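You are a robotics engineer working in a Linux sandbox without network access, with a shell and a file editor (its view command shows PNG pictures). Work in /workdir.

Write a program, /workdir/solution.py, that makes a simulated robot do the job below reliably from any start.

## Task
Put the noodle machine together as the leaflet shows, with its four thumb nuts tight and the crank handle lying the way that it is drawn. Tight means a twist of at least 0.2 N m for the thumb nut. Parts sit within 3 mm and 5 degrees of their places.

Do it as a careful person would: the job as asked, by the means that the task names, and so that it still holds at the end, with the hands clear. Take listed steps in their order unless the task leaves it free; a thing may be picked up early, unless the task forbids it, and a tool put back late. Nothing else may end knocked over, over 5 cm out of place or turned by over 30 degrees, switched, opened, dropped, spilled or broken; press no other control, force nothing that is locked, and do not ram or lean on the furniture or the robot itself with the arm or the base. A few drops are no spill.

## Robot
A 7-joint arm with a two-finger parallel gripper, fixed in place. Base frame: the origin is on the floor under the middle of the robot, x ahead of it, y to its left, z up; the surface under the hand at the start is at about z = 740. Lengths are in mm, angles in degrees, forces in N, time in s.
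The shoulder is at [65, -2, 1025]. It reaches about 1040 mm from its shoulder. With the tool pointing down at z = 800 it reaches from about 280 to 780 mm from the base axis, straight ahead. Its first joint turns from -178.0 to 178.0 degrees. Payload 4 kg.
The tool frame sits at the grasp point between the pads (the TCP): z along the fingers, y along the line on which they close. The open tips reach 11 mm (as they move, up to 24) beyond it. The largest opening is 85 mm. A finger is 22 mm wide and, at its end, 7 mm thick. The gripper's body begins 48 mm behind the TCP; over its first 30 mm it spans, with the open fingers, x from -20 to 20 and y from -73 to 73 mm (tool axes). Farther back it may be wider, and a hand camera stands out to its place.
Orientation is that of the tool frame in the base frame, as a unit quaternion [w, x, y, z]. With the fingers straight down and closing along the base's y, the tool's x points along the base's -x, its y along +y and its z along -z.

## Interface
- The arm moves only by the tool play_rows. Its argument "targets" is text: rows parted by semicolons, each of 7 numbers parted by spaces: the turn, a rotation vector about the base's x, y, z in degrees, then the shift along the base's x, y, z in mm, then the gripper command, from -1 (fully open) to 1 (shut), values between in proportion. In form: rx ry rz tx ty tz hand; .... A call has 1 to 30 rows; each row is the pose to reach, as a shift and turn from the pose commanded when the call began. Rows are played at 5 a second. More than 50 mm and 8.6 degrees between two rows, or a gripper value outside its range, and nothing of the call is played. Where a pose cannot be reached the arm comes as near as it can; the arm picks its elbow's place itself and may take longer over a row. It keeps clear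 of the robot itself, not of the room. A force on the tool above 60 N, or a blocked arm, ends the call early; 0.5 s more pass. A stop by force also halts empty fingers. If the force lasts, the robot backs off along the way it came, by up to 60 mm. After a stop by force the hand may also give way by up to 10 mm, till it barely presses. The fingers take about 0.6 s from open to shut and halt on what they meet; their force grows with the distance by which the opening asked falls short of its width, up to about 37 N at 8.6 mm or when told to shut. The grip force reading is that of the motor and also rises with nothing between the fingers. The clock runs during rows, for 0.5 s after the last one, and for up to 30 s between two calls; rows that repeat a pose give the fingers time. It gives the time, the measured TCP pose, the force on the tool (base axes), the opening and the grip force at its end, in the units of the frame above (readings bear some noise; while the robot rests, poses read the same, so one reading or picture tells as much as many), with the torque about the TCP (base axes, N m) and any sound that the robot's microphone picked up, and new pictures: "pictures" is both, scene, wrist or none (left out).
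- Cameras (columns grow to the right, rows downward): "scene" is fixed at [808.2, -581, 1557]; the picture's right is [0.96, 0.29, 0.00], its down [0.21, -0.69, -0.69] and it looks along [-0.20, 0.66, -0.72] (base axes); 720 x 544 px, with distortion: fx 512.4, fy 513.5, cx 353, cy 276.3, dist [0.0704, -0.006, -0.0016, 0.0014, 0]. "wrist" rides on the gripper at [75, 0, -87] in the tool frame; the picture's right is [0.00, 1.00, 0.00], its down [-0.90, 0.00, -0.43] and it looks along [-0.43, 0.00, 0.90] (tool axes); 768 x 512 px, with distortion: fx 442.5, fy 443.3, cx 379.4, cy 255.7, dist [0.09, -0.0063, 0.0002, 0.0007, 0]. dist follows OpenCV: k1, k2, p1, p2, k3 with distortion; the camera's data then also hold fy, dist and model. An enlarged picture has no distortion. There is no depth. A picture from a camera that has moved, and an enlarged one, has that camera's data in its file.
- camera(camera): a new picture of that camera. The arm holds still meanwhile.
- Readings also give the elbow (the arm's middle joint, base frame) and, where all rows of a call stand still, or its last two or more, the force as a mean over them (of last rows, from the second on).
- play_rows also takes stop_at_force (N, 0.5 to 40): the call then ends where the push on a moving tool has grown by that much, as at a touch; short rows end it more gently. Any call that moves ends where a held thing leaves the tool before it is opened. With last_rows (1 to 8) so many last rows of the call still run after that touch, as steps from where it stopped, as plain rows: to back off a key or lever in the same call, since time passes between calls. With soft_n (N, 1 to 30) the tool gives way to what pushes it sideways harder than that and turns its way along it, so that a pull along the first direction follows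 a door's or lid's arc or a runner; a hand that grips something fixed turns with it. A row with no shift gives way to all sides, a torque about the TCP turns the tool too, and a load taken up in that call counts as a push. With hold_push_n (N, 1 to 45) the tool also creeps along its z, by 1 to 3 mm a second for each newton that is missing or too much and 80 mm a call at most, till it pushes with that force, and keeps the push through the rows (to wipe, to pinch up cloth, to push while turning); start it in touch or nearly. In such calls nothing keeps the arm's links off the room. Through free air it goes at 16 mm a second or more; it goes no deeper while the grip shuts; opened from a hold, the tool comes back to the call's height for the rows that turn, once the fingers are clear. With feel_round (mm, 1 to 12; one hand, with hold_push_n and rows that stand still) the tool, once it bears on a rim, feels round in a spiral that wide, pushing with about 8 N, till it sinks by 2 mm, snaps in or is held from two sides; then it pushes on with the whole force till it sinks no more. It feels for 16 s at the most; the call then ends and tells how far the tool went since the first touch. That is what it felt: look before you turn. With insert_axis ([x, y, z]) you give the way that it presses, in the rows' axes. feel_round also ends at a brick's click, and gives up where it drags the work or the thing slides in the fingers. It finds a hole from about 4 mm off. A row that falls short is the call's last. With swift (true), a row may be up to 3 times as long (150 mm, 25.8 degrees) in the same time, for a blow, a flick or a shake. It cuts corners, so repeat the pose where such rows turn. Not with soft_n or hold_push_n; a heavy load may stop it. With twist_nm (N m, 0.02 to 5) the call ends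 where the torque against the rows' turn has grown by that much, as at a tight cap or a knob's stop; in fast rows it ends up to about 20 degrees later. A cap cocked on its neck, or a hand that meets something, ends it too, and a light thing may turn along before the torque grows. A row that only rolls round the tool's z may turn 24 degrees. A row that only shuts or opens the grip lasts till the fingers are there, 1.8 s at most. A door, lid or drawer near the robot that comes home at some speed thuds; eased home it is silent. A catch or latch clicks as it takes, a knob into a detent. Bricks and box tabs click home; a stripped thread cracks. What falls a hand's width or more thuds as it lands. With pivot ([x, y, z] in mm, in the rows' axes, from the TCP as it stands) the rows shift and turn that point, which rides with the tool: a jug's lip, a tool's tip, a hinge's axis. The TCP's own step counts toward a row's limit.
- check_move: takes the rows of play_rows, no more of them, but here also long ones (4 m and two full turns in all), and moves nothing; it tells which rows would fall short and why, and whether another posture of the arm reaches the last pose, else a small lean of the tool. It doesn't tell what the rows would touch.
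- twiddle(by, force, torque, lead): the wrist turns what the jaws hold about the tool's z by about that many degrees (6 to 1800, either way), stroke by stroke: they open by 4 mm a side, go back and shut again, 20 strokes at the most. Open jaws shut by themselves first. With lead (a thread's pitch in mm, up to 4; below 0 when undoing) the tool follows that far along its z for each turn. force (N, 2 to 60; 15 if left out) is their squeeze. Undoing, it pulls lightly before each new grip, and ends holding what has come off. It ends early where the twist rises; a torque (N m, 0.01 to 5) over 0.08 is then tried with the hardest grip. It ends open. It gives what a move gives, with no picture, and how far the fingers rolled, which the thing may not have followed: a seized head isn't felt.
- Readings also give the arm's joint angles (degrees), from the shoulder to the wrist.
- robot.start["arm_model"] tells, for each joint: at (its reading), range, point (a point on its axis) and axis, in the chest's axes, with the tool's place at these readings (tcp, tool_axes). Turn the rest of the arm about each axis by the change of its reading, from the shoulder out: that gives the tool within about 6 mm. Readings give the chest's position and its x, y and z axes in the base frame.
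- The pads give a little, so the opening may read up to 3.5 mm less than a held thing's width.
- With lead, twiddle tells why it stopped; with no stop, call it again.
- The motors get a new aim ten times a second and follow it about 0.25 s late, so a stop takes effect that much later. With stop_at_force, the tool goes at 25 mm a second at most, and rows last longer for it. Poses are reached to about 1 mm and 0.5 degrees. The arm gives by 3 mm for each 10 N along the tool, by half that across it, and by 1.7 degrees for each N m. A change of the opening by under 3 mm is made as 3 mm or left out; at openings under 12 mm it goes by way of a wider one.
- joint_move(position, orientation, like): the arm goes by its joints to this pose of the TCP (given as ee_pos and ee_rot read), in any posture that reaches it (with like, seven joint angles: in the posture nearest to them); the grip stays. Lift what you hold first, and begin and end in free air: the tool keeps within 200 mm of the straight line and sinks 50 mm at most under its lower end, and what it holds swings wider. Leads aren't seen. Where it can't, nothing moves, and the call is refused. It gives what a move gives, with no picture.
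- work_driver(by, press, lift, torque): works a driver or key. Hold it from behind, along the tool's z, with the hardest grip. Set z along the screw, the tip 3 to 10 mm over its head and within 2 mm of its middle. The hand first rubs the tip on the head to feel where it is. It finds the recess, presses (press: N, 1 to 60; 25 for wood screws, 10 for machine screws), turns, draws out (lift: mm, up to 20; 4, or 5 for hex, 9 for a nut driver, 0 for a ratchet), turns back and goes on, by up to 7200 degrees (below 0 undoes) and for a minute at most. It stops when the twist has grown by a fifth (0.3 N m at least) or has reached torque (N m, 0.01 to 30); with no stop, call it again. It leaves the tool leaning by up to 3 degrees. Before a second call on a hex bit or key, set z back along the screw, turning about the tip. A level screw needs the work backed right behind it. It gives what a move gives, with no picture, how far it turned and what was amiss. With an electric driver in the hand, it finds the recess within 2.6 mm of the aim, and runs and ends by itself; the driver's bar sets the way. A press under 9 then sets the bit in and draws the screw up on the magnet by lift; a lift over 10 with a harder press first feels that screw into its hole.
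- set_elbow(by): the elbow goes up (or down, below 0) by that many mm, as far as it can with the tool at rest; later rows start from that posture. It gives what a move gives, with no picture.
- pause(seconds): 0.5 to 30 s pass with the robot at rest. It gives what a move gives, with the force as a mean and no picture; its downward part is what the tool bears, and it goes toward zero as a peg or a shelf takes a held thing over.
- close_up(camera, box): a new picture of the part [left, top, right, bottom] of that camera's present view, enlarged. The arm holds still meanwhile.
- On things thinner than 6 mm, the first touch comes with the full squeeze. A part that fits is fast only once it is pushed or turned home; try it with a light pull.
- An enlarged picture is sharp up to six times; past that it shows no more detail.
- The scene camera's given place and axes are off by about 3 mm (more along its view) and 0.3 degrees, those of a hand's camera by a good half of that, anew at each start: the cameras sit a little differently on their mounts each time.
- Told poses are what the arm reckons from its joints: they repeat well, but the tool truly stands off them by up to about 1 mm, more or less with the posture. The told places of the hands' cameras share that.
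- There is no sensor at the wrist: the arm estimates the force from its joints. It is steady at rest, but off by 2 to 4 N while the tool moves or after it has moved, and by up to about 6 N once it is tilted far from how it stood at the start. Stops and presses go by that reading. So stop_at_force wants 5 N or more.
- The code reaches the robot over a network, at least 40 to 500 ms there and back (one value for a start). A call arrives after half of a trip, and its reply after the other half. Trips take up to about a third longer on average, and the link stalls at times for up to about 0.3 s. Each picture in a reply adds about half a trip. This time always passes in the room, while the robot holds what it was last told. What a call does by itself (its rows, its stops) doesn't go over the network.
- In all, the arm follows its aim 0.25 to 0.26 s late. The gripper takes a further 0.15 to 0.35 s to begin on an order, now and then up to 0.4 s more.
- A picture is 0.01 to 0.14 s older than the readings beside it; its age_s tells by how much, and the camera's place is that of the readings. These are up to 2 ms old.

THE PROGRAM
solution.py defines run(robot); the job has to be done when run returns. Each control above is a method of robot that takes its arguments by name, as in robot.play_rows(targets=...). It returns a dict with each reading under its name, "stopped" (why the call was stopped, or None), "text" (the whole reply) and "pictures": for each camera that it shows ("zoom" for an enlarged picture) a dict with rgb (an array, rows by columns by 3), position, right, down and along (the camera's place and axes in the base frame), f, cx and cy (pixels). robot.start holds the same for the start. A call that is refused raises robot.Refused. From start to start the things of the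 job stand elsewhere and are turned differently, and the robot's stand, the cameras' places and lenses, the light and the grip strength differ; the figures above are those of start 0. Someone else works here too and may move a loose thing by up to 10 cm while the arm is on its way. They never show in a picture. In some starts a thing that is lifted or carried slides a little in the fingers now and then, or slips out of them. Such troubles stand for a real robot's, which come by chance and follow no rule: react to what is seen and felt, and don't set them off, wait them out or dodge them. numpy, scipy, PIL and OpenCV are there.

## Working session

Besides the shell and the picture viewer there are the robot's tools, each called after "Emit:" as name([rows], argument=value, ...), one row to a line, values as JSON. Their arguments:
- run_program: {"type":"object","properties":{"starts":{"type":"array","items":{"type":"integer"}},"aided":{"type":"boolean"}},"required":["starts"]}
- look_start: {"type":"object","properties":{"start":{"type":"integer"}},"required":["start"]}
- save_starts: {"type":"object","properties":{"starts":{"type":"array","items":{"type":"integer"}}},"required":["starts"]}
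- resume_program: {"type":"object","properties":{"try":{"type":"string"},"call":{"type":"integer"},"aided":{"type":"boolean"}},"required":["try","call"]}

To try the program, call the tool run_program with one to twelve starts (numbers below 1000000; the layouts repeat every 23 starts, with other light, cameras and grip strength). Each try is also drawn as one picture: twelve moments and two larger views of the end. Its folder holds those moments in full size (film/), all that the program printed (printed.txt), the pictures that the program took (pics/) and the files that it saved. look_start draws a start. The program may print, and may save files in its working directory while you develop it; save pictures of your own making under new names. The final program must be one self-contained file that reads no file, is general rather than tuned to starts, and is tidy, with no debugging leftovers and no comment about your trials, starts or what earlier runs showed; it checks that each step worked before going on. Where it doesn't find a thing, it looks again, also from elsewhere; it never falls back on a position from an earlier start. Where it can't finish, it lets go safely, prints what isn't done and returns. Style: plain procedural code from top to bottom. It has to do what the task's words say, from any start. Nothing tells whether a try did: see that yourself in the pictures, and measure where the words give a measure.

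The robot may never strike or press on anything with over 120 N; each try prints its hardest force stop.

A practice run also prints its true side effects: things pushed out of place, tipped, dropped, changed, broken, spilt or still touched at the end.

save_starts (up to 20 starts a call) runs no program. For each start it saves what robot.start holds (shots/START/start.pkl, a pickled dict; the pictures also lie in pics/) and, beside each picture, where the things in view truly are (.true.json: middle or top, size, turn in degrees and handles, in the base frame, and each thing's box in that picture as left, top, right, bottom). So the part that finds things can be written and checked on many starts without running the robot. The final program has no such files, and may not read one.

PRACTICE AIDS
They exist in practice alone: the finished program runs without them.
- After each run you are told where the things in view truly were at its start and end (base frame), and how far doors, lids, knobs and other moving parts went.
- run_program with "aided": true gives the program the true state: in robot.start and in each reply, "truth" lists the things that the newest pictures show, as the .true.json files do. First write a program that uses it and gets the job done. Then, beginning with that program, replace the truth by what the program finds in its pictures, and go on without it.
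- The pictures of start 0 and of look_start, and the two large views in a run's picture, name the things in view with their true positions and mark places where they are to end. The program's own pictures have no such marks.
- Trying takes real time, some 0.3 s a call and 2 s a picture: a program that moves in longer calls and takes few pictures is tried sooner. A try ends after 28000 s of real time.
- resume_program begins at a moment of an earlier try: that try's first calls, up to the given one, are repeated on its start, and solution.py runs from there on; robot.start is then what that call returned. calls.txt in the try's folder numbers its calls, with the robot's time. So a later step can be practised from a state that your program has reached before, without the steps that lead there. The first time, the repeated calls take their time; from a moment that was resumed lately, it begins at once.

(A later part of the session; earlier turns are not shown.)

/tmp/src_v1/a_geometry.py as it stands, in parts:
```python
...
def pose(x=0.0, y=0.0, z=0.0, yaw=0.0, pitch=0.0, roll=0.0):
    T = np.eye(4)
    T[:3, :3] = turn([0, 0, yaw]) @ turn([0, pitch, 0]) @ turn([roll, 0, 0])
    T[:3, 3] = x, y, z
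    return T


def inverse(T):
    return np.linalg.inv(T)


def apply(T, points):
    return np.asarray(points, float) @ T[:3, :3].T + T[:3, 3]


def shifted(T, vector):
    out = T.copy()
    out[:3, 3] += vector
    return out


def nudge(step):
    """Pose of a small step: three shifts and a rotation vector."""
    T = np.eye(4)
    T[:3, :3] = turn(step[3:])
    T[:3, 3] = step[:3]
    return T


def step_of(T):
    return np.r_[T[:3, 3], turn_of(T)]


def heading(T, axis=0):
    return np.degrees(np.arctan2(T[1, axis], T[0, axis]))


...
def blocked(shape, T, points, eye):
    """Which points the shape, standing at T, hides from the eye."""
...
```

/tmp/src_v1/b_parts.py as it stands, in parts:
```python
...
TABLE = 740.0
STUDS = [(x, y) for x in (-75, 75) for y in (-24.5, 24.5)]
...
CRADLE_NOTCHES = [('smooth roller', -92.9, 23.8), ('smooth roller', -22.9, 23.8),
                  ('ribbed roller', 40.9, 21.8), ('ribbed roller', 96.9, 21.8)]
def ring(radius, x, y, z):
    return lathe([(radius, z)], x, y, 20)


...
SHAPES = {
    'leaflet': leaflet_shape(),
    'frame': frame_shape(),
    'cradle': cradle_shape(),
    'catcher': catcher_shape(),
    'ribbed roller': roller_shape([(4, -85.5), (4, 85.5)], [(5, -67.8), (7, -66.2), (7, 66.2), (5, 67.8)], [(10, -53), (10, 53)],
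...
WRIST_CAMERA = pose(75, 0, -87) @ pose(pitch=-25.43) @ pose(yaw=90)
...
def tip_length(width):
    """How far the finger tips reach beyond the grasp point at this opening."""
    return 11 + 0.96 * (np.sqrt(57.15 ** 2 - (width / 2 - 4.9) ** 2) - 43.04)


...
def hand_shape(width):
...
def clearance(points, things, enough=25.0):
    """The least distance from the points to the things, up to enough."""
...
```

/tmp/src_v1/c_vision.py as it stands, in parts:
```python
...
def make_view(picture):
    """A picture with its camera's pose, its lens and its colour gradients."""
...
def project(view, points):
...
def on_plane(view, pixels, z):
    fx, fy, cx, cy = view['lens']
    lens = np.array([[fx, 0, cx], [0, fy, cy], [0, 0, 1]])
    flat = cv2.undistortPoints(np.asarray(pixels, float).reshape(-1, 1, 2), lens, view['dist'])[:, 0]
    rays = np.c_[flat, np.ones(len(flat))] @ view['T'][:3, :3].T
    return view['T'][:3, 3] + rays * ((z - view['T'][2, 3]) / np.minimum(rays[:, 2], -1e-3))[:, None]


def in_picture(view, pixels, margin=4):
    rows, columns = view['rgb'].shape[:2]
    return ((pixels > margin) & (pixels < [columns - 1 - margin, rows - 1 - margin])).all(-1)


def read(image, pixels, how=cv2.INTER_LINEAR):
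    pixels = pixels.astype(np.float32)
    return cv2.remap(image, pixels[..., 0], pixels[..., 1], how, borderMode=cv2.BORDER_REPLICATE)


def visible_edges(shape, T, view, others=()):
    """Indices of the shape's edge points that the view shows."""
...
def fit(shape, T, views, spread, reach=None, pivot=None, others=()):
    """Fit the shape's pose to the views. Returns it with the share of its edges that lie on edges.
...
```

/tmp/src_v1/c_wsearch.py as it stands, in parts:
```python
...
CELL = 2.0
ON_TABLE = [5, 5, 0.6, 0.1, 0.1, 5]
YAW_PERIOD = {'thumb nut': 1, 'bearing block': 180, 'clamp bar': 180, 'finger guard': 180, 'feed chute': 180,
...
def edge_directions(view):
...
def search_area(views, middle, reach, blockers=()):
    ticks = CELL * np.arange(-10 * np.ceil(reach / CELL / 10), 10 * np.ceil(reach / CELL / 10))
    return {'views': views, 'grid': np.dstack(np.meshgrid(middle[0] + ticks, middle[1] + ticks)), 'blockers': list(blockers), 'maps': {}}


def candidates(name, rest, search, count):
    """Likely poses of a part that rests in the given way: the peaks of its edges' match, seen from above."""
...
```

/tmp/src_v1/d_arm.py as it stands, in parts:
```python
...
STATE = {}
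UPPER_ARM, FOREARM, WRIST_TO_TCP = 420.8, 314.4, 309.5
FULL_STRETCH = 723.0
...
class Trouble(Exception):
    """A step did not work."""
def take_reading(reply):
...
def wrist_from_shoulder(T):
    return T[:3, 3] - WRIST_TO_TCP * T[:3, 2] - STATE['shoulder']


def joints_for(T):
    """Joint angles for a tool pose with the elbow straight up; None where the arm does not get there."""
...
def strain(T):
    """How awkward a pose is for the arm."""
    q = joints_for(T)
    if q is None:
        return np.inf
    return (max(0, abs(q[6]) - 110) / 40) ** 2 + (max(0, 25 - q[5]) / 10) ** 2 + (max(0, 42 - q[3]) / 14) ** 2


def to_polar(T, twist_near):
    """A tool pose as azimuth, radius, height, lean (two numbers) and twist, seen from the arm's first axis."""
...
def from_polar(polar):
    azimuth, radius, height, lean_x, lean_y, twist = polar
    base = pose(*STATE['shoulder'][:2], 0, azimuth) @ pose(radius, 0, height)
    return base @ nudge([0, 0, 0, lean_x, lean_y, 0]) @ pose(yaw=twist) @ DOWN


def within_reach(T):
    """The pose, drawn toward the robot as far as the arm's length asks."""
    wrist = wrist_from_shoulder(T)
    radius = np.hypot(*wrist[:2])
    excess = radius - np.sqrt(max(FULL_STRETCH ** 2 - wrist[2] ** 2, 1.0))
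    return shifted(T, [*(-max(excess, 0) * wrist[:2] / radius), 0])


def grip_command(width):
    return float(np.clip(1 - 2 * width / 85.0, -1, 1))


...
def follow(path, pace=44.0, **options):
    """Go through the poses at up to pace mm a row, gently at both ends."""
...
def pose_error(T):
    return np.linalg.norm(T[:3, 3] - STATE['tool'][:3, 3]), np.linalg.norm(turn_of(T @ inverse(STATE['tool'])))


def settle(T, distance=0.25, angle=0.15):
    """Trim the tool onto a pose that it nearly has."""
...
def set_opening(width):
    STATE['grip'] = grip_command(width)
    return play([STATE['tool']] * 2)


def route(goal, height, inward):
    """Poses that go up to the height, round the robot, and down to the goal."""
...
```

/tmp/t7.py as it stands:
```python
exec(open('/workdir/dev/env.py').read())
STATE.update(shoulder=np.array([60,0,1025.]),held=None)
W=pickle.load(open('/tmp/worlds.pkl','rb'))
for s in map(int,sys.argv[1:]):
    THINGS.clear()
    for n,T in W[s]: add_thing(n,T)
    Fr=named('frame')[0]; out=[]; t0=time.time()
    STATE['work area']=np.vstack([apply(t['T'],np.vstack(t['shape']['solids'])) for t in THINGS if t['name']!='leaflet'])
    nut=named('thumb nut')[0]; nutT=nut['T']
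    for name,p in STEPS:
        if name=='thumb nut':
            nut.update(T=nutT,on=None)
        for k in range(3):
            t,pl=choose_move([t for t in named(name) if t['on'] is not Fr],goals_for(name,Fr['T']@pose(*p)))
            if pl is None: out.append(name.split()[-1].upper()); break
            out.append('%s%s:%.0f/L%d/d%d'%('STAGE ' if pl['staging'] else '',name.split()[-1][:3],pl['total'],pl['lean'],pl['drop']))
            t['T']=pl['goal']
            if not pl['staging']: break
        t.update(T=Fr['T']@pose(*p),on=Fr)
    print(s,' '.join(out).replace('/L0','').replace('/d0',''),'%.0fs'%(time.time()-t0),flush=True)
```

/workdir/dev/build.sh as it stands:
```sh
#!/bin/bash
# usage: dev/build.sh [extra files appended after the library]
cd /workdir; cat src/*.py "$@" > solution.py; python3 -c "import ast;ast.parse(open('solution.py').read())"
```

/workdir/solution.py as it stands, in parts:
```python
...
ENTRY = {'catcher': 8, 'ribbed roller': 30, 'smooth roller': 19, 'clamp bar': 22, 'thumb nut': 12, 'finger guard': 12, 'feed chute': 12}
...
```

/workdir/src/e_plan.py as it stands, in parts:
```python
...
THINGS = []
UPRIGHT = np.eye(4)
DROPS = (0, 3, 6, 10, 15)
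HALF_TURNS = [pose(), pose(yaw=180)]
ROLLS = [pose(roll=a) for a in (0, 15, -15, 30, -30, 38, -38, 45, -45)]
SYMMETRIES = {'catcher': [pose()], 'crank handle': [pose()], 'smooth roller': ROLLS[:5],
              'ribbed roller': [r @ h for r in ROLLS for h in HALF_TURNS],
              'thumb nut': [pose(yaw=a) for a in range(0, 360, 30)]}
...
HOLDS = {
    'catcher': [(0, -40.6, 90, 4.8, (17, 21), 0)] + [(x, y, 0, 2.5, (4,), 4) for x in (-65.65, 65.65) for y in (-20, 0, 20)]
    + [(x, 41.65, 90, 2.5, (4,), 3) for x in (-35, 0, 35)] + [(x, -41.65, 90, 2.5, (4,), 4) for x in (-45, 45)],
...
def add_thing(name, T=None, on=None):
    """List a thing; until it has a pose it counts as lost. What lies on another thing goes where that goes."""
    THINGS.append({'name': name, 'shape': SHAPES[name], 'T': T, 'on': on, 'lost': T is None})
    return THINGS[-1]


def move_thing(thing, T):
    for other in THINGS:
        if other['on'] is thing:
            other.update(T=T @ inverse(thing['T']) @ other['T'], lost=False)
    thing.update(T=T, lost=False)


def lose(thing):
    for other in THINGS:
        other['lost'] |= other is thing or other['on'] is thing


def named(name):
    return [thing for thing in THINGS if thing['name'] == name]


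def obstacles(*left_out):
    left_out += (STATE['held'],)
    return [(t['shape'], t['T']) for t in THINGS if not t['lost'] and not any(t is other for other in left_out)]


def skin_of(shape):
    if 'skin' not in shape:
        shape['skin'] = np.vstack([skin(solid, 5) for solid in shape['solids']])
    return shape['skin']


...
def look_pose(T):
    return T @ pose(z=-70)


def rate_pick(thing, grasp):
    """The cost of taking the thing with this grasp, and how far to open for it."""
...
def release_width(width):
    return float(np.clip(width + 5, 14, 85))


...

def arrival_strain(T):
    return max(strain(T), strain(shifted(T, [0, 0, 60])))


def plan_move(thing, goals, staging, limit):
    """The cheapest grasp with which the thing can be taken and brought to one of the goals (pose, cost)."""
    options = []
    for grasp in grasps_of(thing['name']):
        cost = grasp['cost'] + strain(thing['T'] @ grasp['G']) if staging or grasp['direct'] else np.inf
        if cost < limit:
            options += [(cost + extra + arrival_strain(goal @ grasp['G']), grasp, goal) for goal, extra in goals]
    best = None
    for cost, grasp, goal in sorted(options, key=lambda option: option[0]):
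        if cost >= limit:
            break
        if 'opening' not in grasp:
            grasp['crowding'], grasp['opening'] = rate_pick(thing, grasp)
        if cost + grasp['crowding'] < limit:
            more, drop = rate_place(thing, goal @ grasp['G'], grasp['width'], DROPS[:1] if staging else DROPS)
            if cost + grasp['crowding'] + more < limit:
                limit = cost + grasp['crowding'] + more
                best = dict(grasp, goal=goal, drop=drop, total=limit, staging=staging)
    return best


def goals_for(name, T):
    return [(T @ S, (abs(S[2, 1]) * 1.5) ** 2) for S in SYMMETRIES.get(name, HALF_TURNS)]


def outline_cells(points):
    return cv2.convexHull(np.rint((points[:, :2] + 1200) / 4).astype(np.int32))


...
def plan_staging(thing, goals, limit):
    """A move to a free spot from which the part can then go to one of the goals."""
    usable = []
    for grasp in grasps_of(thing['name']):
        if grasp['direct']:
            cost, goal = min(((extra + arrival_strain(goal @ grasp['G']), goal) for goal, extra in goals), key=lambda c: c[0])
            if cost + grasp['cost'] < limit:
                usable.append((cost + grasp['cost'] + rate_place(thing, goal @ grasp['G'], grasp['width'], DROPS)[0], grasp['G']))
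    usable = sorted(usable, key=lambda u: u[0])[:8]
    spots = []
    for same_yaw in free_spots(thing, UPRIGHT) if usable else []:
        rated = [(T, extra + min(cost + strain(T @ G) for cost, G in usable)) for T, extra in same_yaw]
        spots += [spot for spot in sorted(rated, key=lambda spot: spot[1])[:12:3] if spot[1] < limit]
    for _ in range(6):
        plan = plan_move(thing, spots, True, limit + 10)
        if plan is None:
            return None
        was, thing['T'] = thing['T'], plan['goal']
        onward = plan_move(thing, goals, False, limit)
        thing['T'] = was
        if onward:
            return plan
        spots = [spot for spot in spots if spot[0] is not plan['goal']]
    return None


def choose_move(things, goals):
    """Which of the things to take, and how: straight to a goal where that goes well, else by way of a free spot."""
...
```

View /tmp/m.png

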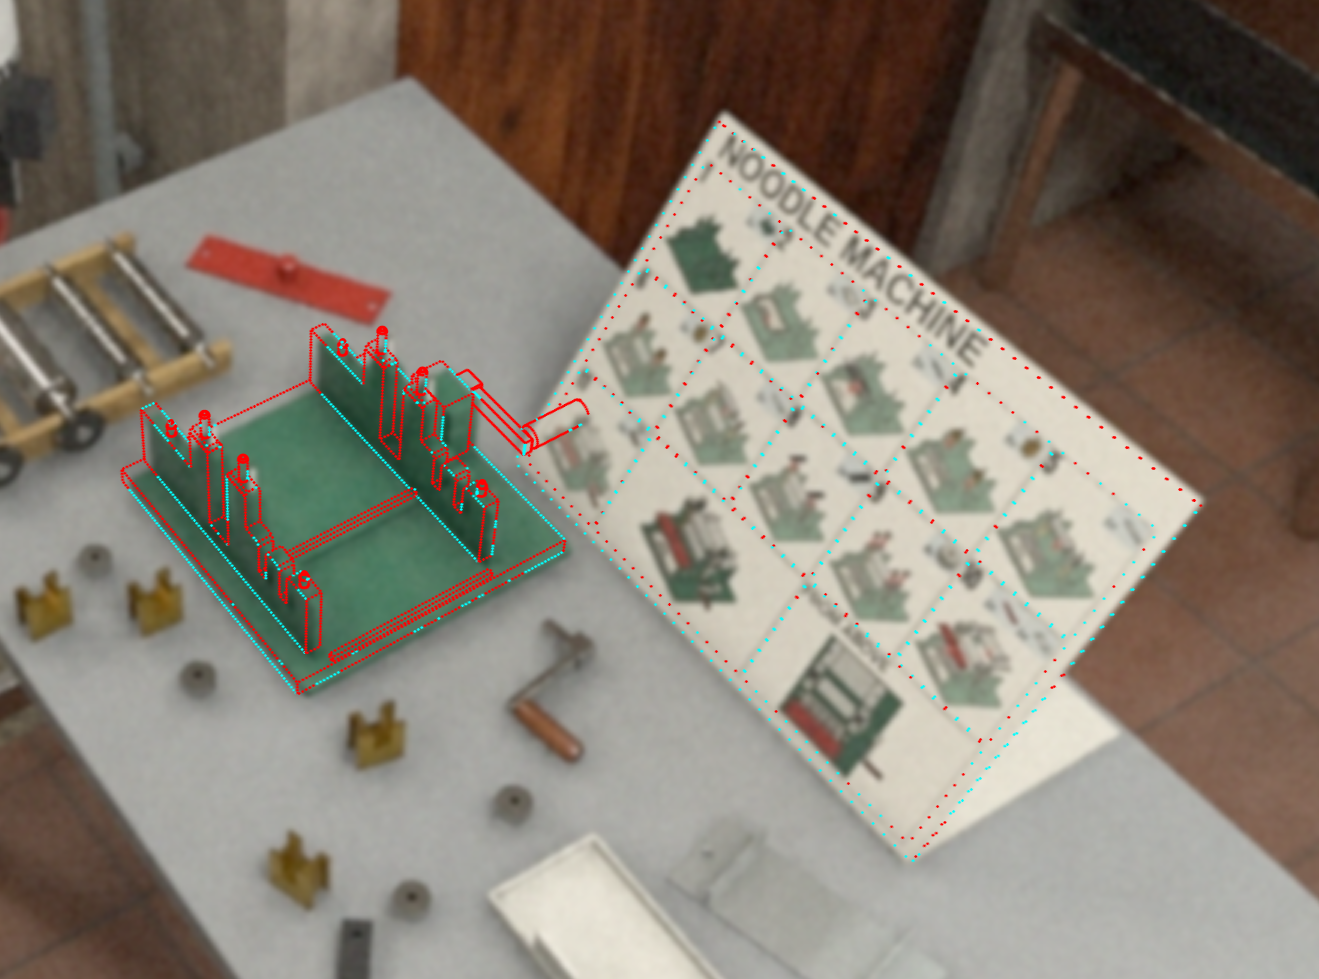

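```bash
cd /workdir
cp /tmp/worlds.pkl /tmp/t7.py /tmp/t6.py dev/
python3 - <<'E'
p='/workdir/src/e_plan.py'; s=open(p).read()
s=s.replace("'catcher': [(0, -40.6, 90, 4.8, (17, 21), 0)] + [","'catcher': [(0, -40.6, 90, 4.8, (17, 21), 0), (0, -40.6, 0, 39.4, (16, 20), 1.5)]\n    + [")
s=s.replace('''def arrival_strain(T):
    return max(strain(T), strain(shifted(T, [0, 0, 60])))
''','''def arrival_strain(T, entry):
    return max(strain(T), strain(shifted(T, entry)))
''')
s=s.replace('''def plan_move(thing, goals, staging, limit):
    """The cheapest grasp with which the thing can be taken and brought to one of the goals (pose, cost)."""''',
'''def plan_move(thing, goals, staging, limit):
    """The cheapest grasp with which the thing can be taken and brought to one of the goals (pose, cost, entry)."""''')
s=s.replace("arrival_strain(goal @ grasp['G']), grasp, goal) for goal, extra in goals]","arrival_strain(goal @ grasp['G'], entry), grasp, goal) for goal, extra, entry in goals]")
s=s.replace('''            cost, goal = min(((extra + arrival_strain(goal @ grasp['G']), goal) for goal, extra in goals), key=lambda c: c[0])''',
'''            cost, goal = min(((extra + arrival_strain(goal @ grasp['G'], entry), goal) for goal, extra, entry in goals),
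                             key=lambda option: option[0])''')
s=s.replace("rated = [(T, extra + min(cost + strain(T @ G) for cost, G in usable)) for T, extra in same_yaw]","rated = [(T, extra + min(cost + strain(T @ G) for cost, G in usable), [0, 0, 40]) for T, extra in same_yaw]")
old=s[s.index("def goals_for"):s.index("def outline_cells")]
s=s.replace(old,'''def entry_of(name, place):
    """From where, in the frame's axes, a part goes straight to its place: there it still hangs free of the machine."""
    return np.array([31.0, 0, 0] if name == 'crank handle' else [0, 0, ENTRY.get(name, 116 - place[2])], float)


def goals_for(name, place):
    """The poses in which a part sits rightly at its place. A nut may be set on slightly askew where the arm is short."""
    F = named('frame')[0]['T']
    T, entry = F @ pose(*place), F[:3, :3] @ entry_of(name, place)
    goals = [(T @ S, (abs(S[2, 1]) * 1.5) ** 2, entry) for S in SYMMETRIES.get(name, HALF_TURNS)]
    if name == 'thumb nut':
        outward = pose(*T[:3, 3], to_polar(T, 0)[0])
        goals += [(outward @ pose(pitch=-lean) @ inverse(outward) @ G, 2 * lean, entry) for G, _, _ in goals for lean in (1.5, 3)]
    return goals


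''')
s=s.replace("DROPS = (0, 3, 6, 10, 15)\n","DROPS = (0, 3, 6, 10, 15)\nENTRY = {'catcher': 13, 'ribbed roller': 35, 'smooth roller': 24, 'clamp bar': 27, 'thumb nut': 17, 'finger guard': 17, 'feed chute': 17}\n")
open(p,'w').write(s)

p='/workdir/src/c_wsearch.py'; s=open(p).read()
s=s.replace("ON_TABLE = [5, 5, 0.6, 0.1, 0.1, 5]","ON_TABLE = [5, 5, 0.1, 0.02, 0.02, 5]")
open(p,'w').write(s)
E
sed -i "s/goals_for(name,Fr\['T'\]@pose(\*p))/goals_for(name,p)/" dev/t7.py; sed -i "s#/tmp/worlds.pkl#/workdir/dev/worlds.pkl#" dev/t7.py
cat > src/f_survey.py <<'E'


# ---------------------------------------------------------------- moving about and looking

COUNTS = {'frame': 1, 'cradle': 1, 'catcher': 1, 'finger guard': 1, 'feed chute': 1, 'crank handle': 1, 'clamp bar': 2,
          'bearing block': 4, 'thumb nut': 4}
# Where to look from: degrees beside the frame, radius and lean of the hand.
OVERVIEW = [(36, 400, 22), (0, 420, 22), (-34, 480, 22), (-30, 700, 32), (0, 680, 28), (28, 680, 32)]
OUTSKIRTS = [(52, 620, 22), (18, 330, 10), (-18, 350, 10), (-55, 520, 22), (-48, 700, 32), (-15, 740, 38)]
OVERHEAD = 1070.0
SEEN = 0.3


def carried_points():
    points, held = hand_shape(STATE['width'])['skin'][::5], STATE['held']
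    return points if held is None else np.vstack([points, apply(STATE['in hand'], skin_of(held['shape'])[::2])])


def check_load():
    """Make sure that the fingers still have what they took."""
    thing = STATE['held']
    if thing is not None and STATE['width'] < STATE['hold'] - min(4.0, 0.6 * STATE['hold']):
        note('  SLIPPED', STATE['width'], STATE['hold'], np.round(STATE['tool'][:3, 3]), STATE['reply']['text'][-200:])
        thing.update(T=STATE['tool'] @ STATE['in hand'], lost=True)
        STATE['held'] = None
        raise Trouble('the %s slipped out of the fingers' % thing['name'])


def travel(goal):
    """Go to a pose by the lowest way that keeps the hand and its load well clear of everything."""
    points, things = carried_points(), obstacles()
    low = max(STATE['tool'][2, 3], goal[2, 3])
    for rise, inward in ((0, 0), (25, 0), (50, 0), (80, 0), (110, 0), (80, 70), (150, 0), (150, 80), (220, 60), (300, 100)):
        height = min(low + rise, max(low, 1150))
        path = route(goal, height, inward)
        swept = [apply(T, points) for T in path if T[2, 3] > height - 0.1]
        if all(p[:, 2].min() > TABLE + 30 and clearance(p, things, 20) >= 20 for p in swept):
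            break
    reply = follow(path)
    note('  travel rise %d' % rise, reply['stopped'], np.round(pose_error(goal), 1), np.round(reply['joint angles']))
    check_load()
    q = joints_for(goal)
    if q is not None and reply['elbow'][2] < STATE['shoulder'][2] + UPPER_ARM * np.cos(np.radians(q[1])) - 25 and not reply['stopped']:
        take_reading(STATE['robot'].set_elbow(by=300))
    if reply['stopped'] or pose_error(goal)[0] > 8:
        raise Trouble('the arm was stopped on its way')


def look():
    reply = STATE['robot'].camera(camera='wrist')
    note_truth(reply)
    view = make_view(reply['pictures']['wrist'])
    view.update(T=view['told'] @ STATE['camera error'], hand=[(hand_shape(STATE['width']), STATE['tool'])])
    if STATE['held'] is not None:
        view['hand'].append((STATE['held']['shape'], STATE['tool'] @ STATE['in hand']))
    return view


def look_from(T):
    travel(T)
    return look()


def aimed_at(point, distance, twist=0.0):
    """A tool pose whose camera has the point in the middle of its picture, leaning as far as the arm's length asks."""
    azimuth, radius = to_polar(pose(*point), 0)[:2]
    for lean in (0, 10, 20, 30, 40):
        T = from_polar([azimuth, radius, point[2], 0, -lean, twist]) @ pose(*-apply(WRIST_CAMERA, [0, -0.12 * distance, distance]))
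        if np.linalg.norm(wrist_from_shoulder(T)) < FULL_STRETCH + 20:
            break
    return within_reach(T)


def look_over(stations):
    return [look_from(within_reach(from_polar([STATE['azimuth'] + side, radius, OVERHEAD, 0, -lean, 0])))
            for side, radius, lean in stations]


def level(T):
    """Axes at T that are turned only about the upright."""
    return pose(*T[:3, 3], heading(T, 0 if abs(T[2, 0]) < 0.7 else 1))


def refit(name, T, views, others, reach=5.0):
    turning = 0 if name == 'thumb nut' and T[2, 2] ** 2 > 0.5 else min(8.0, 75 * reach / SHAPES[name]['radius'])
    return fit(SHAPES[name], T, views, ON_TABLE, [reach, reach, 0, 0, 0, turning], level(T), others)


def overlaps(name, T, things):
    """Whether a part at T would lie in or under one of the things."""
    points = apply(T, SHAPES[name]['points'][::4])
    return any(blocked(shape, place, points, T[:3, 3] + [0, 0, 5000]).mean() > 0.15 for shape, place in things)


def matches(name, search, count, rest=UPRIGHT, left_out=None):
    """Fitted poses of the part that lie clear of the known things, the best first."""
    things, found = obstacles(left_out), []
    for T in candidates(name, rest, search, count):
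        if not overlaps(name, T, things):
            found.append(refit(name, T, search['views'], search['blockers']))
    return sorted(found, key=lambda match: -match[1])


def green_spot(scene):
    red, green, blue = np.moveaxis(scene['rgb'], 2, 0)
    mask = ((green > 1.35 * red) & (green > 1.08 * blue) & (green > 25) & (blue > 0.9 * red)).astype(np.uint8)
    count, _, stats, middles = cv2.connectedComponentsWithStats(cv2.morphologyEx(mask, cv2.MORPH_CLOSE, np.ones((5, 5))))
    if count > 1 and stats[1:, cv2.CC_STAT_AREA].max() > 1000:
        return on_plane(scene, middles[1 + np.argmax(stats[1:, cv2.CC_STAT_AREA])], TABLE + 35)[0]
    return None


def find_leaflet(scene, middle, views):
    """The leaflet is paler and warmer than the table round the frame."""
    around = np.vstack([ring(radius, *middle[:2], TABLE) for radius in (170, 190, 210)])
    tint = np.log((scene['rgb'] + 3) / (np.median(read(scene['rgb'], project(scene, around)[None])[0], axis=0) + 3))
    warmth = tint[..., 0] - tint[..., 2]
    paper = ((tint[..., 1] > -0.35) & (warmth > 0.035) & (warmth < 0.4) & (tint[..., 0] - tint[..., 1] < 0.17)).astype(np.uint8)
    for operation, size in ((cv2.MORPH_OPEN, 3), (cv2.MORPH_CLOSE, 21), (cv2.MORPH_OPEN, 31), (cv2.MORPH_DILATE, 11)):
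        paper = cv2.morphologyEx(paper, operation, np.ones((size, size)))
    found = []
    for mask in (paper, np.ones_like(paper)):
        search = search_area([dict(scene, directions=edge_directions(scene) * mask[..., None])], middle, 560)
        for T in candidates('leaflet', UPRIGHT, search, 6):
            T, score = fit(SHAPES['leaflet'], T, [scene], [40, 8, 3, 0.3, 0.3, 3], [50, 6, 0, 0, 0, 2])
            T, more = fit(SHAPES['leaflet'], pose(*T[:2, 3], TABLE, heading(T)), views, ON_TABLE, [16, 12, 0, 0, 0, 2])
            found.append((T, score + more))
    T, score = max(found, key=lambda match: match[1])
    note('leaflet', np.round(T[:3, 3]), round(heading(T)), np.round([f[1] for f in found], 2))
    return T if score > 0.5 else None


def calibrate(frame, views):
    """Find how the wrist camera sits on its mount from the frame as it shows from several sides."""
    seen = []
    for view in views:
        T, score = fit(frame['shape'], frame['T'], [view], [5, 5, 5, 2, 2, 2], [4, 4, 0, 0, 0, 1])
        if score > 0.3 and len(visible_edges(frame['shape'], T, view)) > 500:
            seen.append((view['told'], inverse(view['T']) @ T))

    def misfit(x):
        T = frame['T'] @ nudge(x[6:])
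        errors = [step_of(inverse(T) @ told @ nudge(x[:6]) @ relative) / [0.5, 0.5, 0.5, 0.1, 0.1, 0.1] for told, relative in seen]
        return np.concatenate(errors + [x[:6] / [1.2, 1.2, 1.2, 0.15, 0.15, 0.15], [(T[2, 3] - TABLE) / 0.4], T[2, :2] / 0.0005])

    x = least_squares(misfit, np.zeros(12), loss='soft_l1').x
    note('calibration', len(seen), np.round(x, 2), round(float(np.std(misfit(x))), 2))
    STATE['camera error'], frame['T'] = nudge(x[:6]), frame['T'] @ nudge(x[6:])
    for view in views:
        view['T'] = view['told'] @ STATE['camera error']


def fit_roller(name, T, views, others):
    """A roller in its notches may lie either way round and a little to one side."""
    tries = [fit(SHAPES[name], T @ S, views, [5, 0.02, 0.02, 0.01, 0.01, 0.01], [7, 0, 0, 0, 0, 0], others=others) for S in HALF_TURNS]
    note('  roller', name, [(np.round((inverse(T) @ U)[0, 3], 1), round(float(s), 2)) for U, s in tries])
    return max(tries, key=lambda match: match[1])


def find_lost(views, middle, reach, names=COUNTS):
    """Search the views round the middle for the things whose places are not known."""
    search = search_area(views, middle, reach, [(t['shape'], t['T']) for t in THINGS if not t['lost'] and t['shape']['radius'] > 120])
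    for name in names:
        lost = [thing for thing in named(name) if thing['lost'] and thing['on'] is None]
        found = matches(name, search, 2 * len(lost) + 3) if lost else []
        note('  find', name, [(*np.round(T[:2, 3]).astype(int).tolist(), round(heading(T)), round(float(s), 2)) for T, s in found]) if lost else None
        for T, score in found:
            if lost and score > SEEN and not overlaps(name, T, obstacles()):
                move_thing(lost.pop(), T)


def anything_lost():
    return any(thing['lost'] for thing in THINGS)


def search_table(views):
    """Search the whole table for what is lost, from more and more places."""
    for stations in (OVERVIEW, OUTSKIRTS)[len(views) > 0:]:
        if anything_lost():
            views = views + look_over(stations)
            find_lost(views, STATE['middle'], 640)


def review(point):
    """Look round a point anew: follow the things that have shifted and search for those that are gone."""
    views = []
    for twist in (0, 80, -80):
        views.append(look_from(aimed_at([*point[:2], TABLE], 400, twist)))
        for thing in THINGS:
            if not thing['lost'] and thing['on'] is None and thing is not STATE['held'] and thing['name'] in COUNTS:
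                if np.linalg.norm(thing['T'][:2, 3] - point[:2]) < 150 + thing['shape']['radius'] and in_sight(thing, views):
                    T, score = refit(thing['name'], thing['T'], views, obstacles(thing))
                    note('  review', thing['name'], np.round(step_of(inverse(thing['T']) @ T), 1), round(score, 2))
                    move_thing(thing, T) if score > SEEN else lose(thing)
        if anything_lost():
            find_lost(views, point, 300)
        if not anything_lost():
            return
    search_table([])


def in_sight(thing, views):
    """Whether most of the thing, where it is thought to be, shows in one of the views."""
    points, others = apply(thing['T'], thing['shape']['points'][::5]), obstacles(thing)
    for view in views:
        shown = in_picture(view, project(view, points))
        for shape, T in view['hand'] + others:
            shown &= ~blocked(shape, T, points, view['T'][:3, 3])
        if shown.mean() > 0.55:
            return True
    return False


def survey(scene):
    """Look the table over and list the frame, the leaflet and the parts."""
    for name, count in COUNTS.items():
        for _ in range(count):
            add_thing(name)
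    frame, cradle, middle = named('frame')[0], named('cradle')[0], green_spot(scene)
    STATE['middle'] = np.array([550.0, 200.0, TABLE]) if middle is None else middle
    STATE['azimuth'] = to_polar(pose(*STATE['middle']), 0)[0]
    views = look_over(OVERVIEW)
    find_lost(views, STATE['middle'], 300, ['frame'])
    if frame['lost']:
        views += look_over(OUTSKIRTS)
        find_lost(views, STATE['middle'], 640, ['frame'])
    if frame['lost']:
        raise Trouble('the frame is nowhere to be seen')
    STATE['middle'] = apply(frame['T'], frame['shape']['middle'])
    leaflet = find_leaflet(scene, STATE['middle'], views)
    if leaflet is not None:
        add_thing('leaflet', leaflet)
    views += [look_from(aimed_at(apply(frame['T'], [10, -10, 50]), 370, twist)) for twist in (100, 0, -100)]
    calibrate(frame, views)
    find_lost(views, STATE['middle'], 640, ['cradle'])
    if not cradle['lost']:
        for name, y, z in CRADLE_NOTCHES:
            add_thing(name, fit_roller(name, cradle['T'] @ pose(0, y, z), views, obstacles())[0], cradle)
    find_lost(views, STATE['middle'], 640)
    search_table(views)
    STATE['work area'] = np.vstack([apply(t['T'], np.vstack(t['shape']['solids'])) for t in THINGS if t['name'] in COUNTS and not t['lost']])
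E
cat > src/g_handle.py <<'E'


# ---------------------------------------------------------------- taking and setting down


def feel_to(T, force=10.0):
    """Move gently to a pose; tells whether the hand met something on the way."""
    stopped = follow([T], 5.0, stop_at_force=force)['stopped']
    check_load()
    return bool(stopped)


def raise_hand(height, pace=25.0):
    follow([within_reach(shifted(STATE['tool'], [0, 0, h])) for h in np.linspace(0, height, 5)[1:]], pace)
    check_load()


def sight(thing):
    """Make sure from close by that a loose thing lies where it is thought to, and refine its pose."""
    view, name, was = look(), thing['name'], thing['T']
    if thing['on'] is not None and thing['on']['name'] == 'cradle':
        cradle = thing['on']
        T, score = refit('cradle', cradle['T'], [view], obstacles(cradle), 4.0)
        note('  cradle', np.round(step_of(inverse(cradle['T']) @ T), 1), round(score, 2))
        if score < SEEN:
            lose(cradle)
            raise Trouble('the cradle is not where it was')
        move_thing(cradle, T)
        T, score = fit_roller(name, thing['T'], [view], obstacles(thing))
        if name == 'ribbed roller' and T[:3, 0] @ was[:3, 0] < 0:
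            T = T @ HALF_TURNS[1]
        least = 0.12
    else:
        others = obstacles(thing)
        T, score = refit(name, was, [view], others, 6.0)
        for U, rival in matches(name, search_area([view], was[:3, 3], 60 + thing['shape']['radius']), 3, left_out=thing)[:1]:
            note('  rival', np.round(step_of(inverse(was) @ U), 1), round(rival, 2))
            if rival > 1.15 * score and in_sight(dict(thing, T=U), [view], thing):
                T, score = U, rival
        least = SEEN
    note('  sight', name, np.round(step_of(inverse(was) @ T), 1), round(score, 2))
    if score < least:
        thing['on'] = None
        lose(thing)
        raise Trouble('the %s is not where it was' % name)
    move_thing(thing, T)


def take(thing, plan):
    STATE['grip'] = -1.0
    for _ in range(3):
        travel(look_pose(thing['T'] @ plan['G']))
        sight(thing)
        cost, opening = rate_pick(thing, plan)
        T = thing['T'] @ plan['G']
        if cost + strain(T) > 25:
            raise Trouble('the %s needs another grasp' % thing['name'])
        if pose_error(look_pose(T))[0] < 12 and pose_error(look_pose(T))[1] < 10:
            break
    set_opening(opening)
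    follow([shifted(T, [0, 0, 45])], 20.0)
    met = feel_to(T)
    note('  down', met, np.round(step_of(inverse(T) @ STATE['tool']), 1))
    if met and pose_error(T)[0] > 2.5:
        raise Trouble('the fingers met something at the ' + thing['name'])
    settle(T)
    reply = set_opening(0)
    note('  closed', reply['grip_width'], reply['gripper_force'], np.round(step_of(inverse(T) @ STATE['tool']), 1), reply['force'])
    if not max(1.2, plan['width'] - 3.6) < STATE['width'] < plan['width'] + 2.5:
        set_opening(max(opening, STATE['width'] + 4))
        raise Trouble('the fingers missed the ' + thing['name'])
    thing['on'] = None
    STATE.update({'held': thing, 'hold': STATE['width'], 'in hand': inverse(plan['G']), 'as taken': inverse(plan['G'])})
    raise_hand(40)
    note('  lifted', STATE['width'], STATE['reply']['force'], STATE['reply']['stopped'])


def sight_load(view):
    """See how the part sits in the fingers. One picture tells its distance only roughly, so that leans on the grasp."""
    thing, tool = STATE['held'], STATE['tool']
    bare, shape = dict(view, hand=view['hand'][:1]), thing['shape']
    pads = tool @ pose(z=tip_length(STATE['hold']) - 6)
    turning = 3 if thing['name'] == 'finger guard' else 0.5
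    tries = [fit(shape, tool @ STATE['in hand'], [bare], [spread, 0.5, spread, turning, 2 * spread, turning], reach, pads, obstacles())
             for spread, reach in ((2, [4, 0, 4, 0, 5, 0]), (8, [10, 0, 14, 0, 24, 0]))]
    T, score = tries[tries[1][1] > 1.15 * tries[0][1]]
    middle = apply(T, shape['points'][visible_edges(shape, T, bare)]).mean(0) if score > 0.2 else None
    note('  load', [(np.round(step_of(inverse(pads) @ U @ inverse(tool @ STATE['as taken']) @ pads), 1), round(float(s), 2)) for U, s in tries])
    if middle is None:
        return False
    ray = (middle - view['T'][:3, 3]) / np.linalg.norm(middle - view['T'][:3, 3])
    gap = apply(tool @ STATE['as taken'] @ inverse(T), middle) - middle
    doubt, slide = min(3.0, 100 / shape['radius']), max(1.0, np.linalg.norm(np.cross(gap, ray)))
    T = shifted(T, ray * (gap @ ray) * doubt ** 2 / (doubt ** 2 + slide ** 2))
    note('    along %.1f aside %.1f ->' % (gap @ ray, np.linalg.norm(np.cross(gap, ray))), np.round(step_of(inverse(pads) @ T @ inverse(tool @ STATE['as taken']) @ pads), 1))
    STATE['in hand'], view['hand'] = inverse(tool) @ T, view['hand'][:1] + [(shape, T)]
    return True


def sight_frame(view):
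    frame = named('frame')[0]
    T, score = fit(frame['shape'], frame['T'], [view], [2, 2, 1, 0.001, 0.001, 1], [4, 4, 0, 0, 0, 1.5], others=obstacles(frame))
    note('  frame', np.round(step_of(inverse(frame['T']) @ T), 2), round(score, 2))
    if score < 0.22:
        lose(frame)
        raise Trouble('the frame is not where it was')
    move_thing(frame, T)


def line_up(seat, offset):
    """Hold the part at the offset from its seat (both in the frame's axes), as the camera sees the two."""
    frame = named('frame')[0]
    for _ in range(4):
        view = look()
        sight_load(view)
        sight_frame(view)
        T = frame['T'] @ shifted(seat, offset) @ inverse(STATE['in hand'])
        off, turned = pose_error(T)
        if off > 5:
            feel_to(T)
        settle(T)
        check_load()
        if off < 1.5 and turned < 1:
            break


def let_go():
    thing = STATE['held']
    thing.update(T=STATE['tool'] @ STATE['in hand'], lost=False)
    set_opening(release_width(STATE['hold']))
    STATE['held'] = None


def set_down(goal):
    """Stand the held part on the table."""
    thing = STATE['held']
    travel(shifted(goal, [0, 0, 40]) @ inverse(STATE['in hand']))
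    sight_load(look())
    T = goal @ inverse(STATE['in hand'])
    feel_to(shifted(T, [0, 0, 15]))
    met = feel_to(shifted(T, [0, 0, -2]), 7.0)
    note('  set down', met, np.round(STATE['tool'][:3, 3] - T[:3, 3], 1))
    if STATE['tool'][2, 3] > T[2, 3] + 6:
        raise Trouble('something is in the way on the table')
    let_go()
    thing['T'] = goal
    raise_hand(50)


def insert(name, seat, entry, drop):
    """Bring the held part from its entry to its seat; where it catches, look again and feel for the way in."""
    frame, way = named('frame')[0], entry / np.linalg.norm(entry)
    play = {'thumb nut': 10.5, 'crank handle': 3.0}.get(name, 4.5)
    for attempt in range(4):
        line_up(seat, entry)
        outward = frame['T'][:3, :3] @ way
        T = shifted(frame['T'] @ seat @ inverse(STATE['in hand']), drop * outward)
        met = feel_to(shifted(T, -1.5 * outward * (drop == 0)))
        note('  placed', met, np.round(frame['T'][:3, :3].T @ (STATE['tool'][:3, 3] - T[:3, 3]), 1), STATE['reply']['force'])
        if (STATE['tool'][:3, 3] - T[:3, 3]) @ outward > play and (attempt > 0 or name == 'crank handle') and drop == 0:
            play_rows([STATE['tool']] * 5, hold_push_n=10, feel_round=4, insert_axis=list(-outward))
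            check_load()
            note('  felt', np.round(frame['T'][:3, :3].T @ (STATE['tool'][:3, 3] - T[:3, 3]), 1), STATE['reply']['stopped'])
        left = (STATE['tool'][:3, 3] - T[:3, 3]) @ outward
        if left < play:
            return
        follow([shifted(STATE['tool'], (np.linalg.norm(entry) - left - drop) * outward)], 8.0)
        check_load()
    raise Trouble('the %s does not go in' % name)


def screw_down():
    """Turn the nut on its stud until it is tight."""
    turned = 0.0
    for _ in range(7):
        reply = take_reading(STATE['robot'].twiddle(by=1800, force=20, torque=0.4, lead=1.0))
        turned += reply['fingers rolled']
        note('  twiddle', np.round(STATE['tool'][:3, 3], 1), turned, reply['stopped'])
        if reply['stopped']:
            return 'twist' in reply['stopped']
    return False


def check_seat(thing):
    """See that the part which was let go sits at its place."""
    view = look()
    sight_frame(view)
    shape, seat = thing['shape'], thing['T']
    T, score = fit(shape, seat, [view], [2, 2, 2, 1, 1, 1], [2, 2, 4, 0, 0, 0], others=obstacles(thing))
    U, more = fit(shape, seat, [view], [0.05, 0.05, 5, 0.02, 0.02, 0.02], [0, 0, 12, 0, 0, 0], level(seat), obstacles(thing))
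    note('  check', np.round(step_of(inverse(seat) @ T), 1), round(score, 2), 'height', round(U[2, 3] - seat[2, 3], 1), round(more, 2), len(visible_edges(shape, seat, view, obstacles(thing))))


def fit_part(name, place):
    """Bring one more part of this kind to its place. Returns False where it has only been set down handier."""
    frame = named('frame')[0]
    loose = [thing for thing in named(name) if thing['on'] is not frame and not thing['lost']]
    if frame['lost'] or not loose:
        raise Trouble('the %s is not to be found' % ('frame' if frame['lost'] else name))
    thing, plan = choose_move(loose, goals_for(name, place))
    if plan is None:
        raise Trouble('there is no way to bring the %s to its place' % name)
    note('STEP', name, place, 'staging %s cost %.1f lean %d drop %d opening %d width %.1f' % tuple(plan[k] for k in ('staging', 'total', 'lean', 'drop', 'opening', 'width')), np.round(thing['T'][:3, 3]), 't=%.0f' % STATE['reply']['time'])
    STATE['trouble spot'] = thing['T'][:3, 3]
    seat, entry = inverse(frame['T']) @ plan['goal'], entry_of(name, place)
    take(thing, plan)
    STATE['home'] = thing['T']
    if plan['staging']:
        set_down(plan['goal'])
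        return False
    above = frame['T'] @ shifted(seat, entry) @ plan['G']
    travel(within_reach(shifted(above, [0, 0, max(15, 150 - place[2] - entry[2])])))
    insert(name, seat, entry, plan['drop'])
    if name == 'thumb nut':
        STATE['held'] = None
        tight = screw_down()
        note('  tight', tight)
        STATE['grip'] = grip_command(38)
    else:
        let_go()
    thing.update(T=frame['T'] @ (pose(*place) if name == 'thumb nut' else seat), on=frame)
    raise_hand(60)
    check_seat(thing)
    return True


def recover():
    """After trouble: free the hand, and see how things now stand."""
    if STATE['held'] is not None:
        raise_hand(60)
        set_down(STATE['home'])
    else:
        raise_hand(60)
    STATE['grip'] = -1.0
    lost = [thing['T'][:3, 3] for thing in THINGS if thing['lost'] and thing['T'] is not None]
    review(lost[0] if lost else STATE['trouble spot'])
E
cat > src/h_job.py <<'E'


# ---------------------------------------------------------------- the job

STEPS = ([('catcher', (0, -79.5, 14)), ('ribbed roller', (0, -83, 48)), ('ribbed roller', (0, -57, 48))]
         + [('bearing block', (x, 0, 32)) for x in (-75, 75)] + [('smooth roller', (0, 0, 58))]
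         + [('bearing block', (x, 0, 71)) for x in (-75, 75)] + [('smooth roller', (0, 0, 97))]
         + [('clamp bar', (x, 0, 111)) for x in (-75, 75)] + [('thumb nut', (x, y, 121)) for x, y in STUDS]
         + [('finger guard', (0, -100, 74)), ('feed chute', (0, 72, 70)), ('crank handle', (128, 0, 49))])


def do_step(name, place):
    troubles = 0
    while troubles < 4:
        try:
            if troubles and STATE['unsettled']:
                recover()
                STATE['unsettled'] = False
            if fit_part(name, place):
                return True
            troubles += 0.5
            STATE['unsettled'] = False
        except (Trouble, STATE['robot'].Refused) as trouble:
            print('%s: %s' % (name, trouble))
            note('TROUBLE', trouble, 't=%.0f' % STATE['reply']['time'])
            troubles += 1
            STATE['unsettled'] = True
    return False


def run(robot):
    STATE.update({'robot': robot, 'grip': -1.0, 'held': None, 'camera error': np.eye(4),
                  'shoulder': np.array(robot.start['chest position']) + [60, 0, 0]})
    take_reading(robot.start)
    survey(make_view(robot.start['pictures']['scene']))
    for number, (name, place) in enumerate(STEPS):
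        checkpoint(number)
        if not do_step(name, place):
            print('Not done:', ', '.join(step[0] for step in STEPS[number:]))
            break
    raise_hand(80)
E
cat > src/z_dev.py <<'E'


def note(*words):
    print(*words, file=open('log.txt', 'a'))


def note_truth(reply):
    STATE['looks'] = STATE.get('looks', 0) + 1
    note('  look', STATE['looks'], 't=%.1f' % STATE['reply']['time'])
    last = STATE.setdefault('truth', {})
    if reply.get('truth'):
        import json
        print(json.dumps({'look': STATE['looks'], 'truth': reply['truth'], 'known': [(t['name'], t['lost'], None if t['T'] is None else np.round(t['T'], 4).tolist()) for t in THINGS],
                          'held': STATE['held'] and (STATE['held']['name'], np.round(STATE['tool'] @ STATE['in hand'], 4).tolist()), 'width': STATE['width']}, default=lambda o: np.asarray(o).tolist()), file=open('truth.jsonl', 'a'))


def checkpoint(number):
    import pickle
    things = [dict(t, shape=None, on=None if t['on'] is None else t['on']['name']) for t in THINGS]
    pickle.dump((things, {k: v for k, v in STATE.items() if k not in ('robot', 'reply', 'held')}, STATE['reply']['time']), open('state%02d.pkl' % number, 'wb'))
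E
python3 - <<'E'
p='/workdir/src/f_survey.py'; s=open(p).read()
s=s.replace('''def in_sight(thing, views):
    """Whether most of the thing, where it is thought to be, shows in one of the views."""
    points, others = apply(thing['T'], thing['shape']['points'][::5]), obstacles(thing)''','''def in_sight(thing, place, views):
    """Whether most of the thing, if it stood at this place, would show in one of the views."""
    points, others = apply(place, thing['shape']['points'][::5]), obstacles(thing)''').replace("in_sight(thing, views):","in_sight(thing, thing['T'], views):")
open(p,'w').write(s)
p='/workdir/src/g_handle.py'; s=open(p).read()
s=s.replace("in_sight(dict(thing, T=U), [view], thing)","in_sight(thing, U, [view])").replace("play = {'thumb","slack = {'thumb").replace("outward > play and","outward > slack and").replace("if left < play","if left < slack").replace("play_rows([","play([")
open(p,'w').write(s)
p='/workdir/src/e_plan.py'; s=open(p).read()
s=s.replace("other.update(T=T @ inverse(thing['T']) @ other['T'], lost=False)","other.update(T=T @ inverse(thing['T']) @ other['T'], lost=False)")
open(p,'w').write(s)
E
grep -n "fingers rolled" -r runs/012_start0/log.txt | head -2; dev/build.sh; export OMP_NUM_THREADS=1 OPENBLAS_NUM_THREADS=1; (python3 dev/t7.py 14 18  > /tmp/t7a.txt 2>&1 & python3 dev/t7.py 16 21 > /tmp/t7b.txt 2>&1; wait); cat /tmp/t7a.txt /tmp/t7b.txt
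```

```text
212:fingers rolled: 810.0
226:fingers rolled: 900.0
14 CATCHER rol:0 rol:6/d15 blo:1 blo:6/d15 rol:0 blo:0/L8 blo:0/L8 rol:0 bar:0/L8 bar:0/L8 nut:1 nut:1 nut:1 nut:1 gua:0/L16 chu:2/L16 han:0/L16 37s
18 cat:0/L16 rol:0 rol:4/d10 blo:1 blo:6/L8/d15 rol:0 blo:0/L8 blo:1/L16 rol:0 bar:0/L8 bar:0/L8 STAGE nut:0/L8 nut:0 STAGE nut:0/L8 nut:0 STAGE nut:0/L8 nut:0 STAGE nut:0/L8 nut:0 gua:0 STAGE chu:4/L32 chu:2/L8 han:1/L16 57s
16 STAGE cat:4/L8 cat:2/L16 rol:0 rol:5/L8/d10 blo:1 blo:6/d15 rol:0 blo:0 blo:0 rol:0 bar:0/L8 bar:3/L16/d6 nut:0 nut:0 nut:0 nut:0 gua:2/L40 chu:3/L16 han:4/L8/d6 36s
21 cat:1/L24 rol:0 rol:4/d10 blo:1 blo:7/L16/d15 rol:0 blo:0 blo:0/L16 rol:0 bar:0/L8 bar:1/L16 nut:0 nut:0 nut:4 nut:1 gua:0/L8 STAGE chu:5/L47 chu:2/L8 HANDLE 48s
```

```bash
cd /workdir && sed -i "s/turned += reply\['fingers rolled'\]/turned += reply.get('fingers rolled', 0)/" src/g_handle.py && dev/build.sh && python3 -m pyflakes solution.py 2>&1 | head
```

```text
python3.13: No module named pyflakes
```

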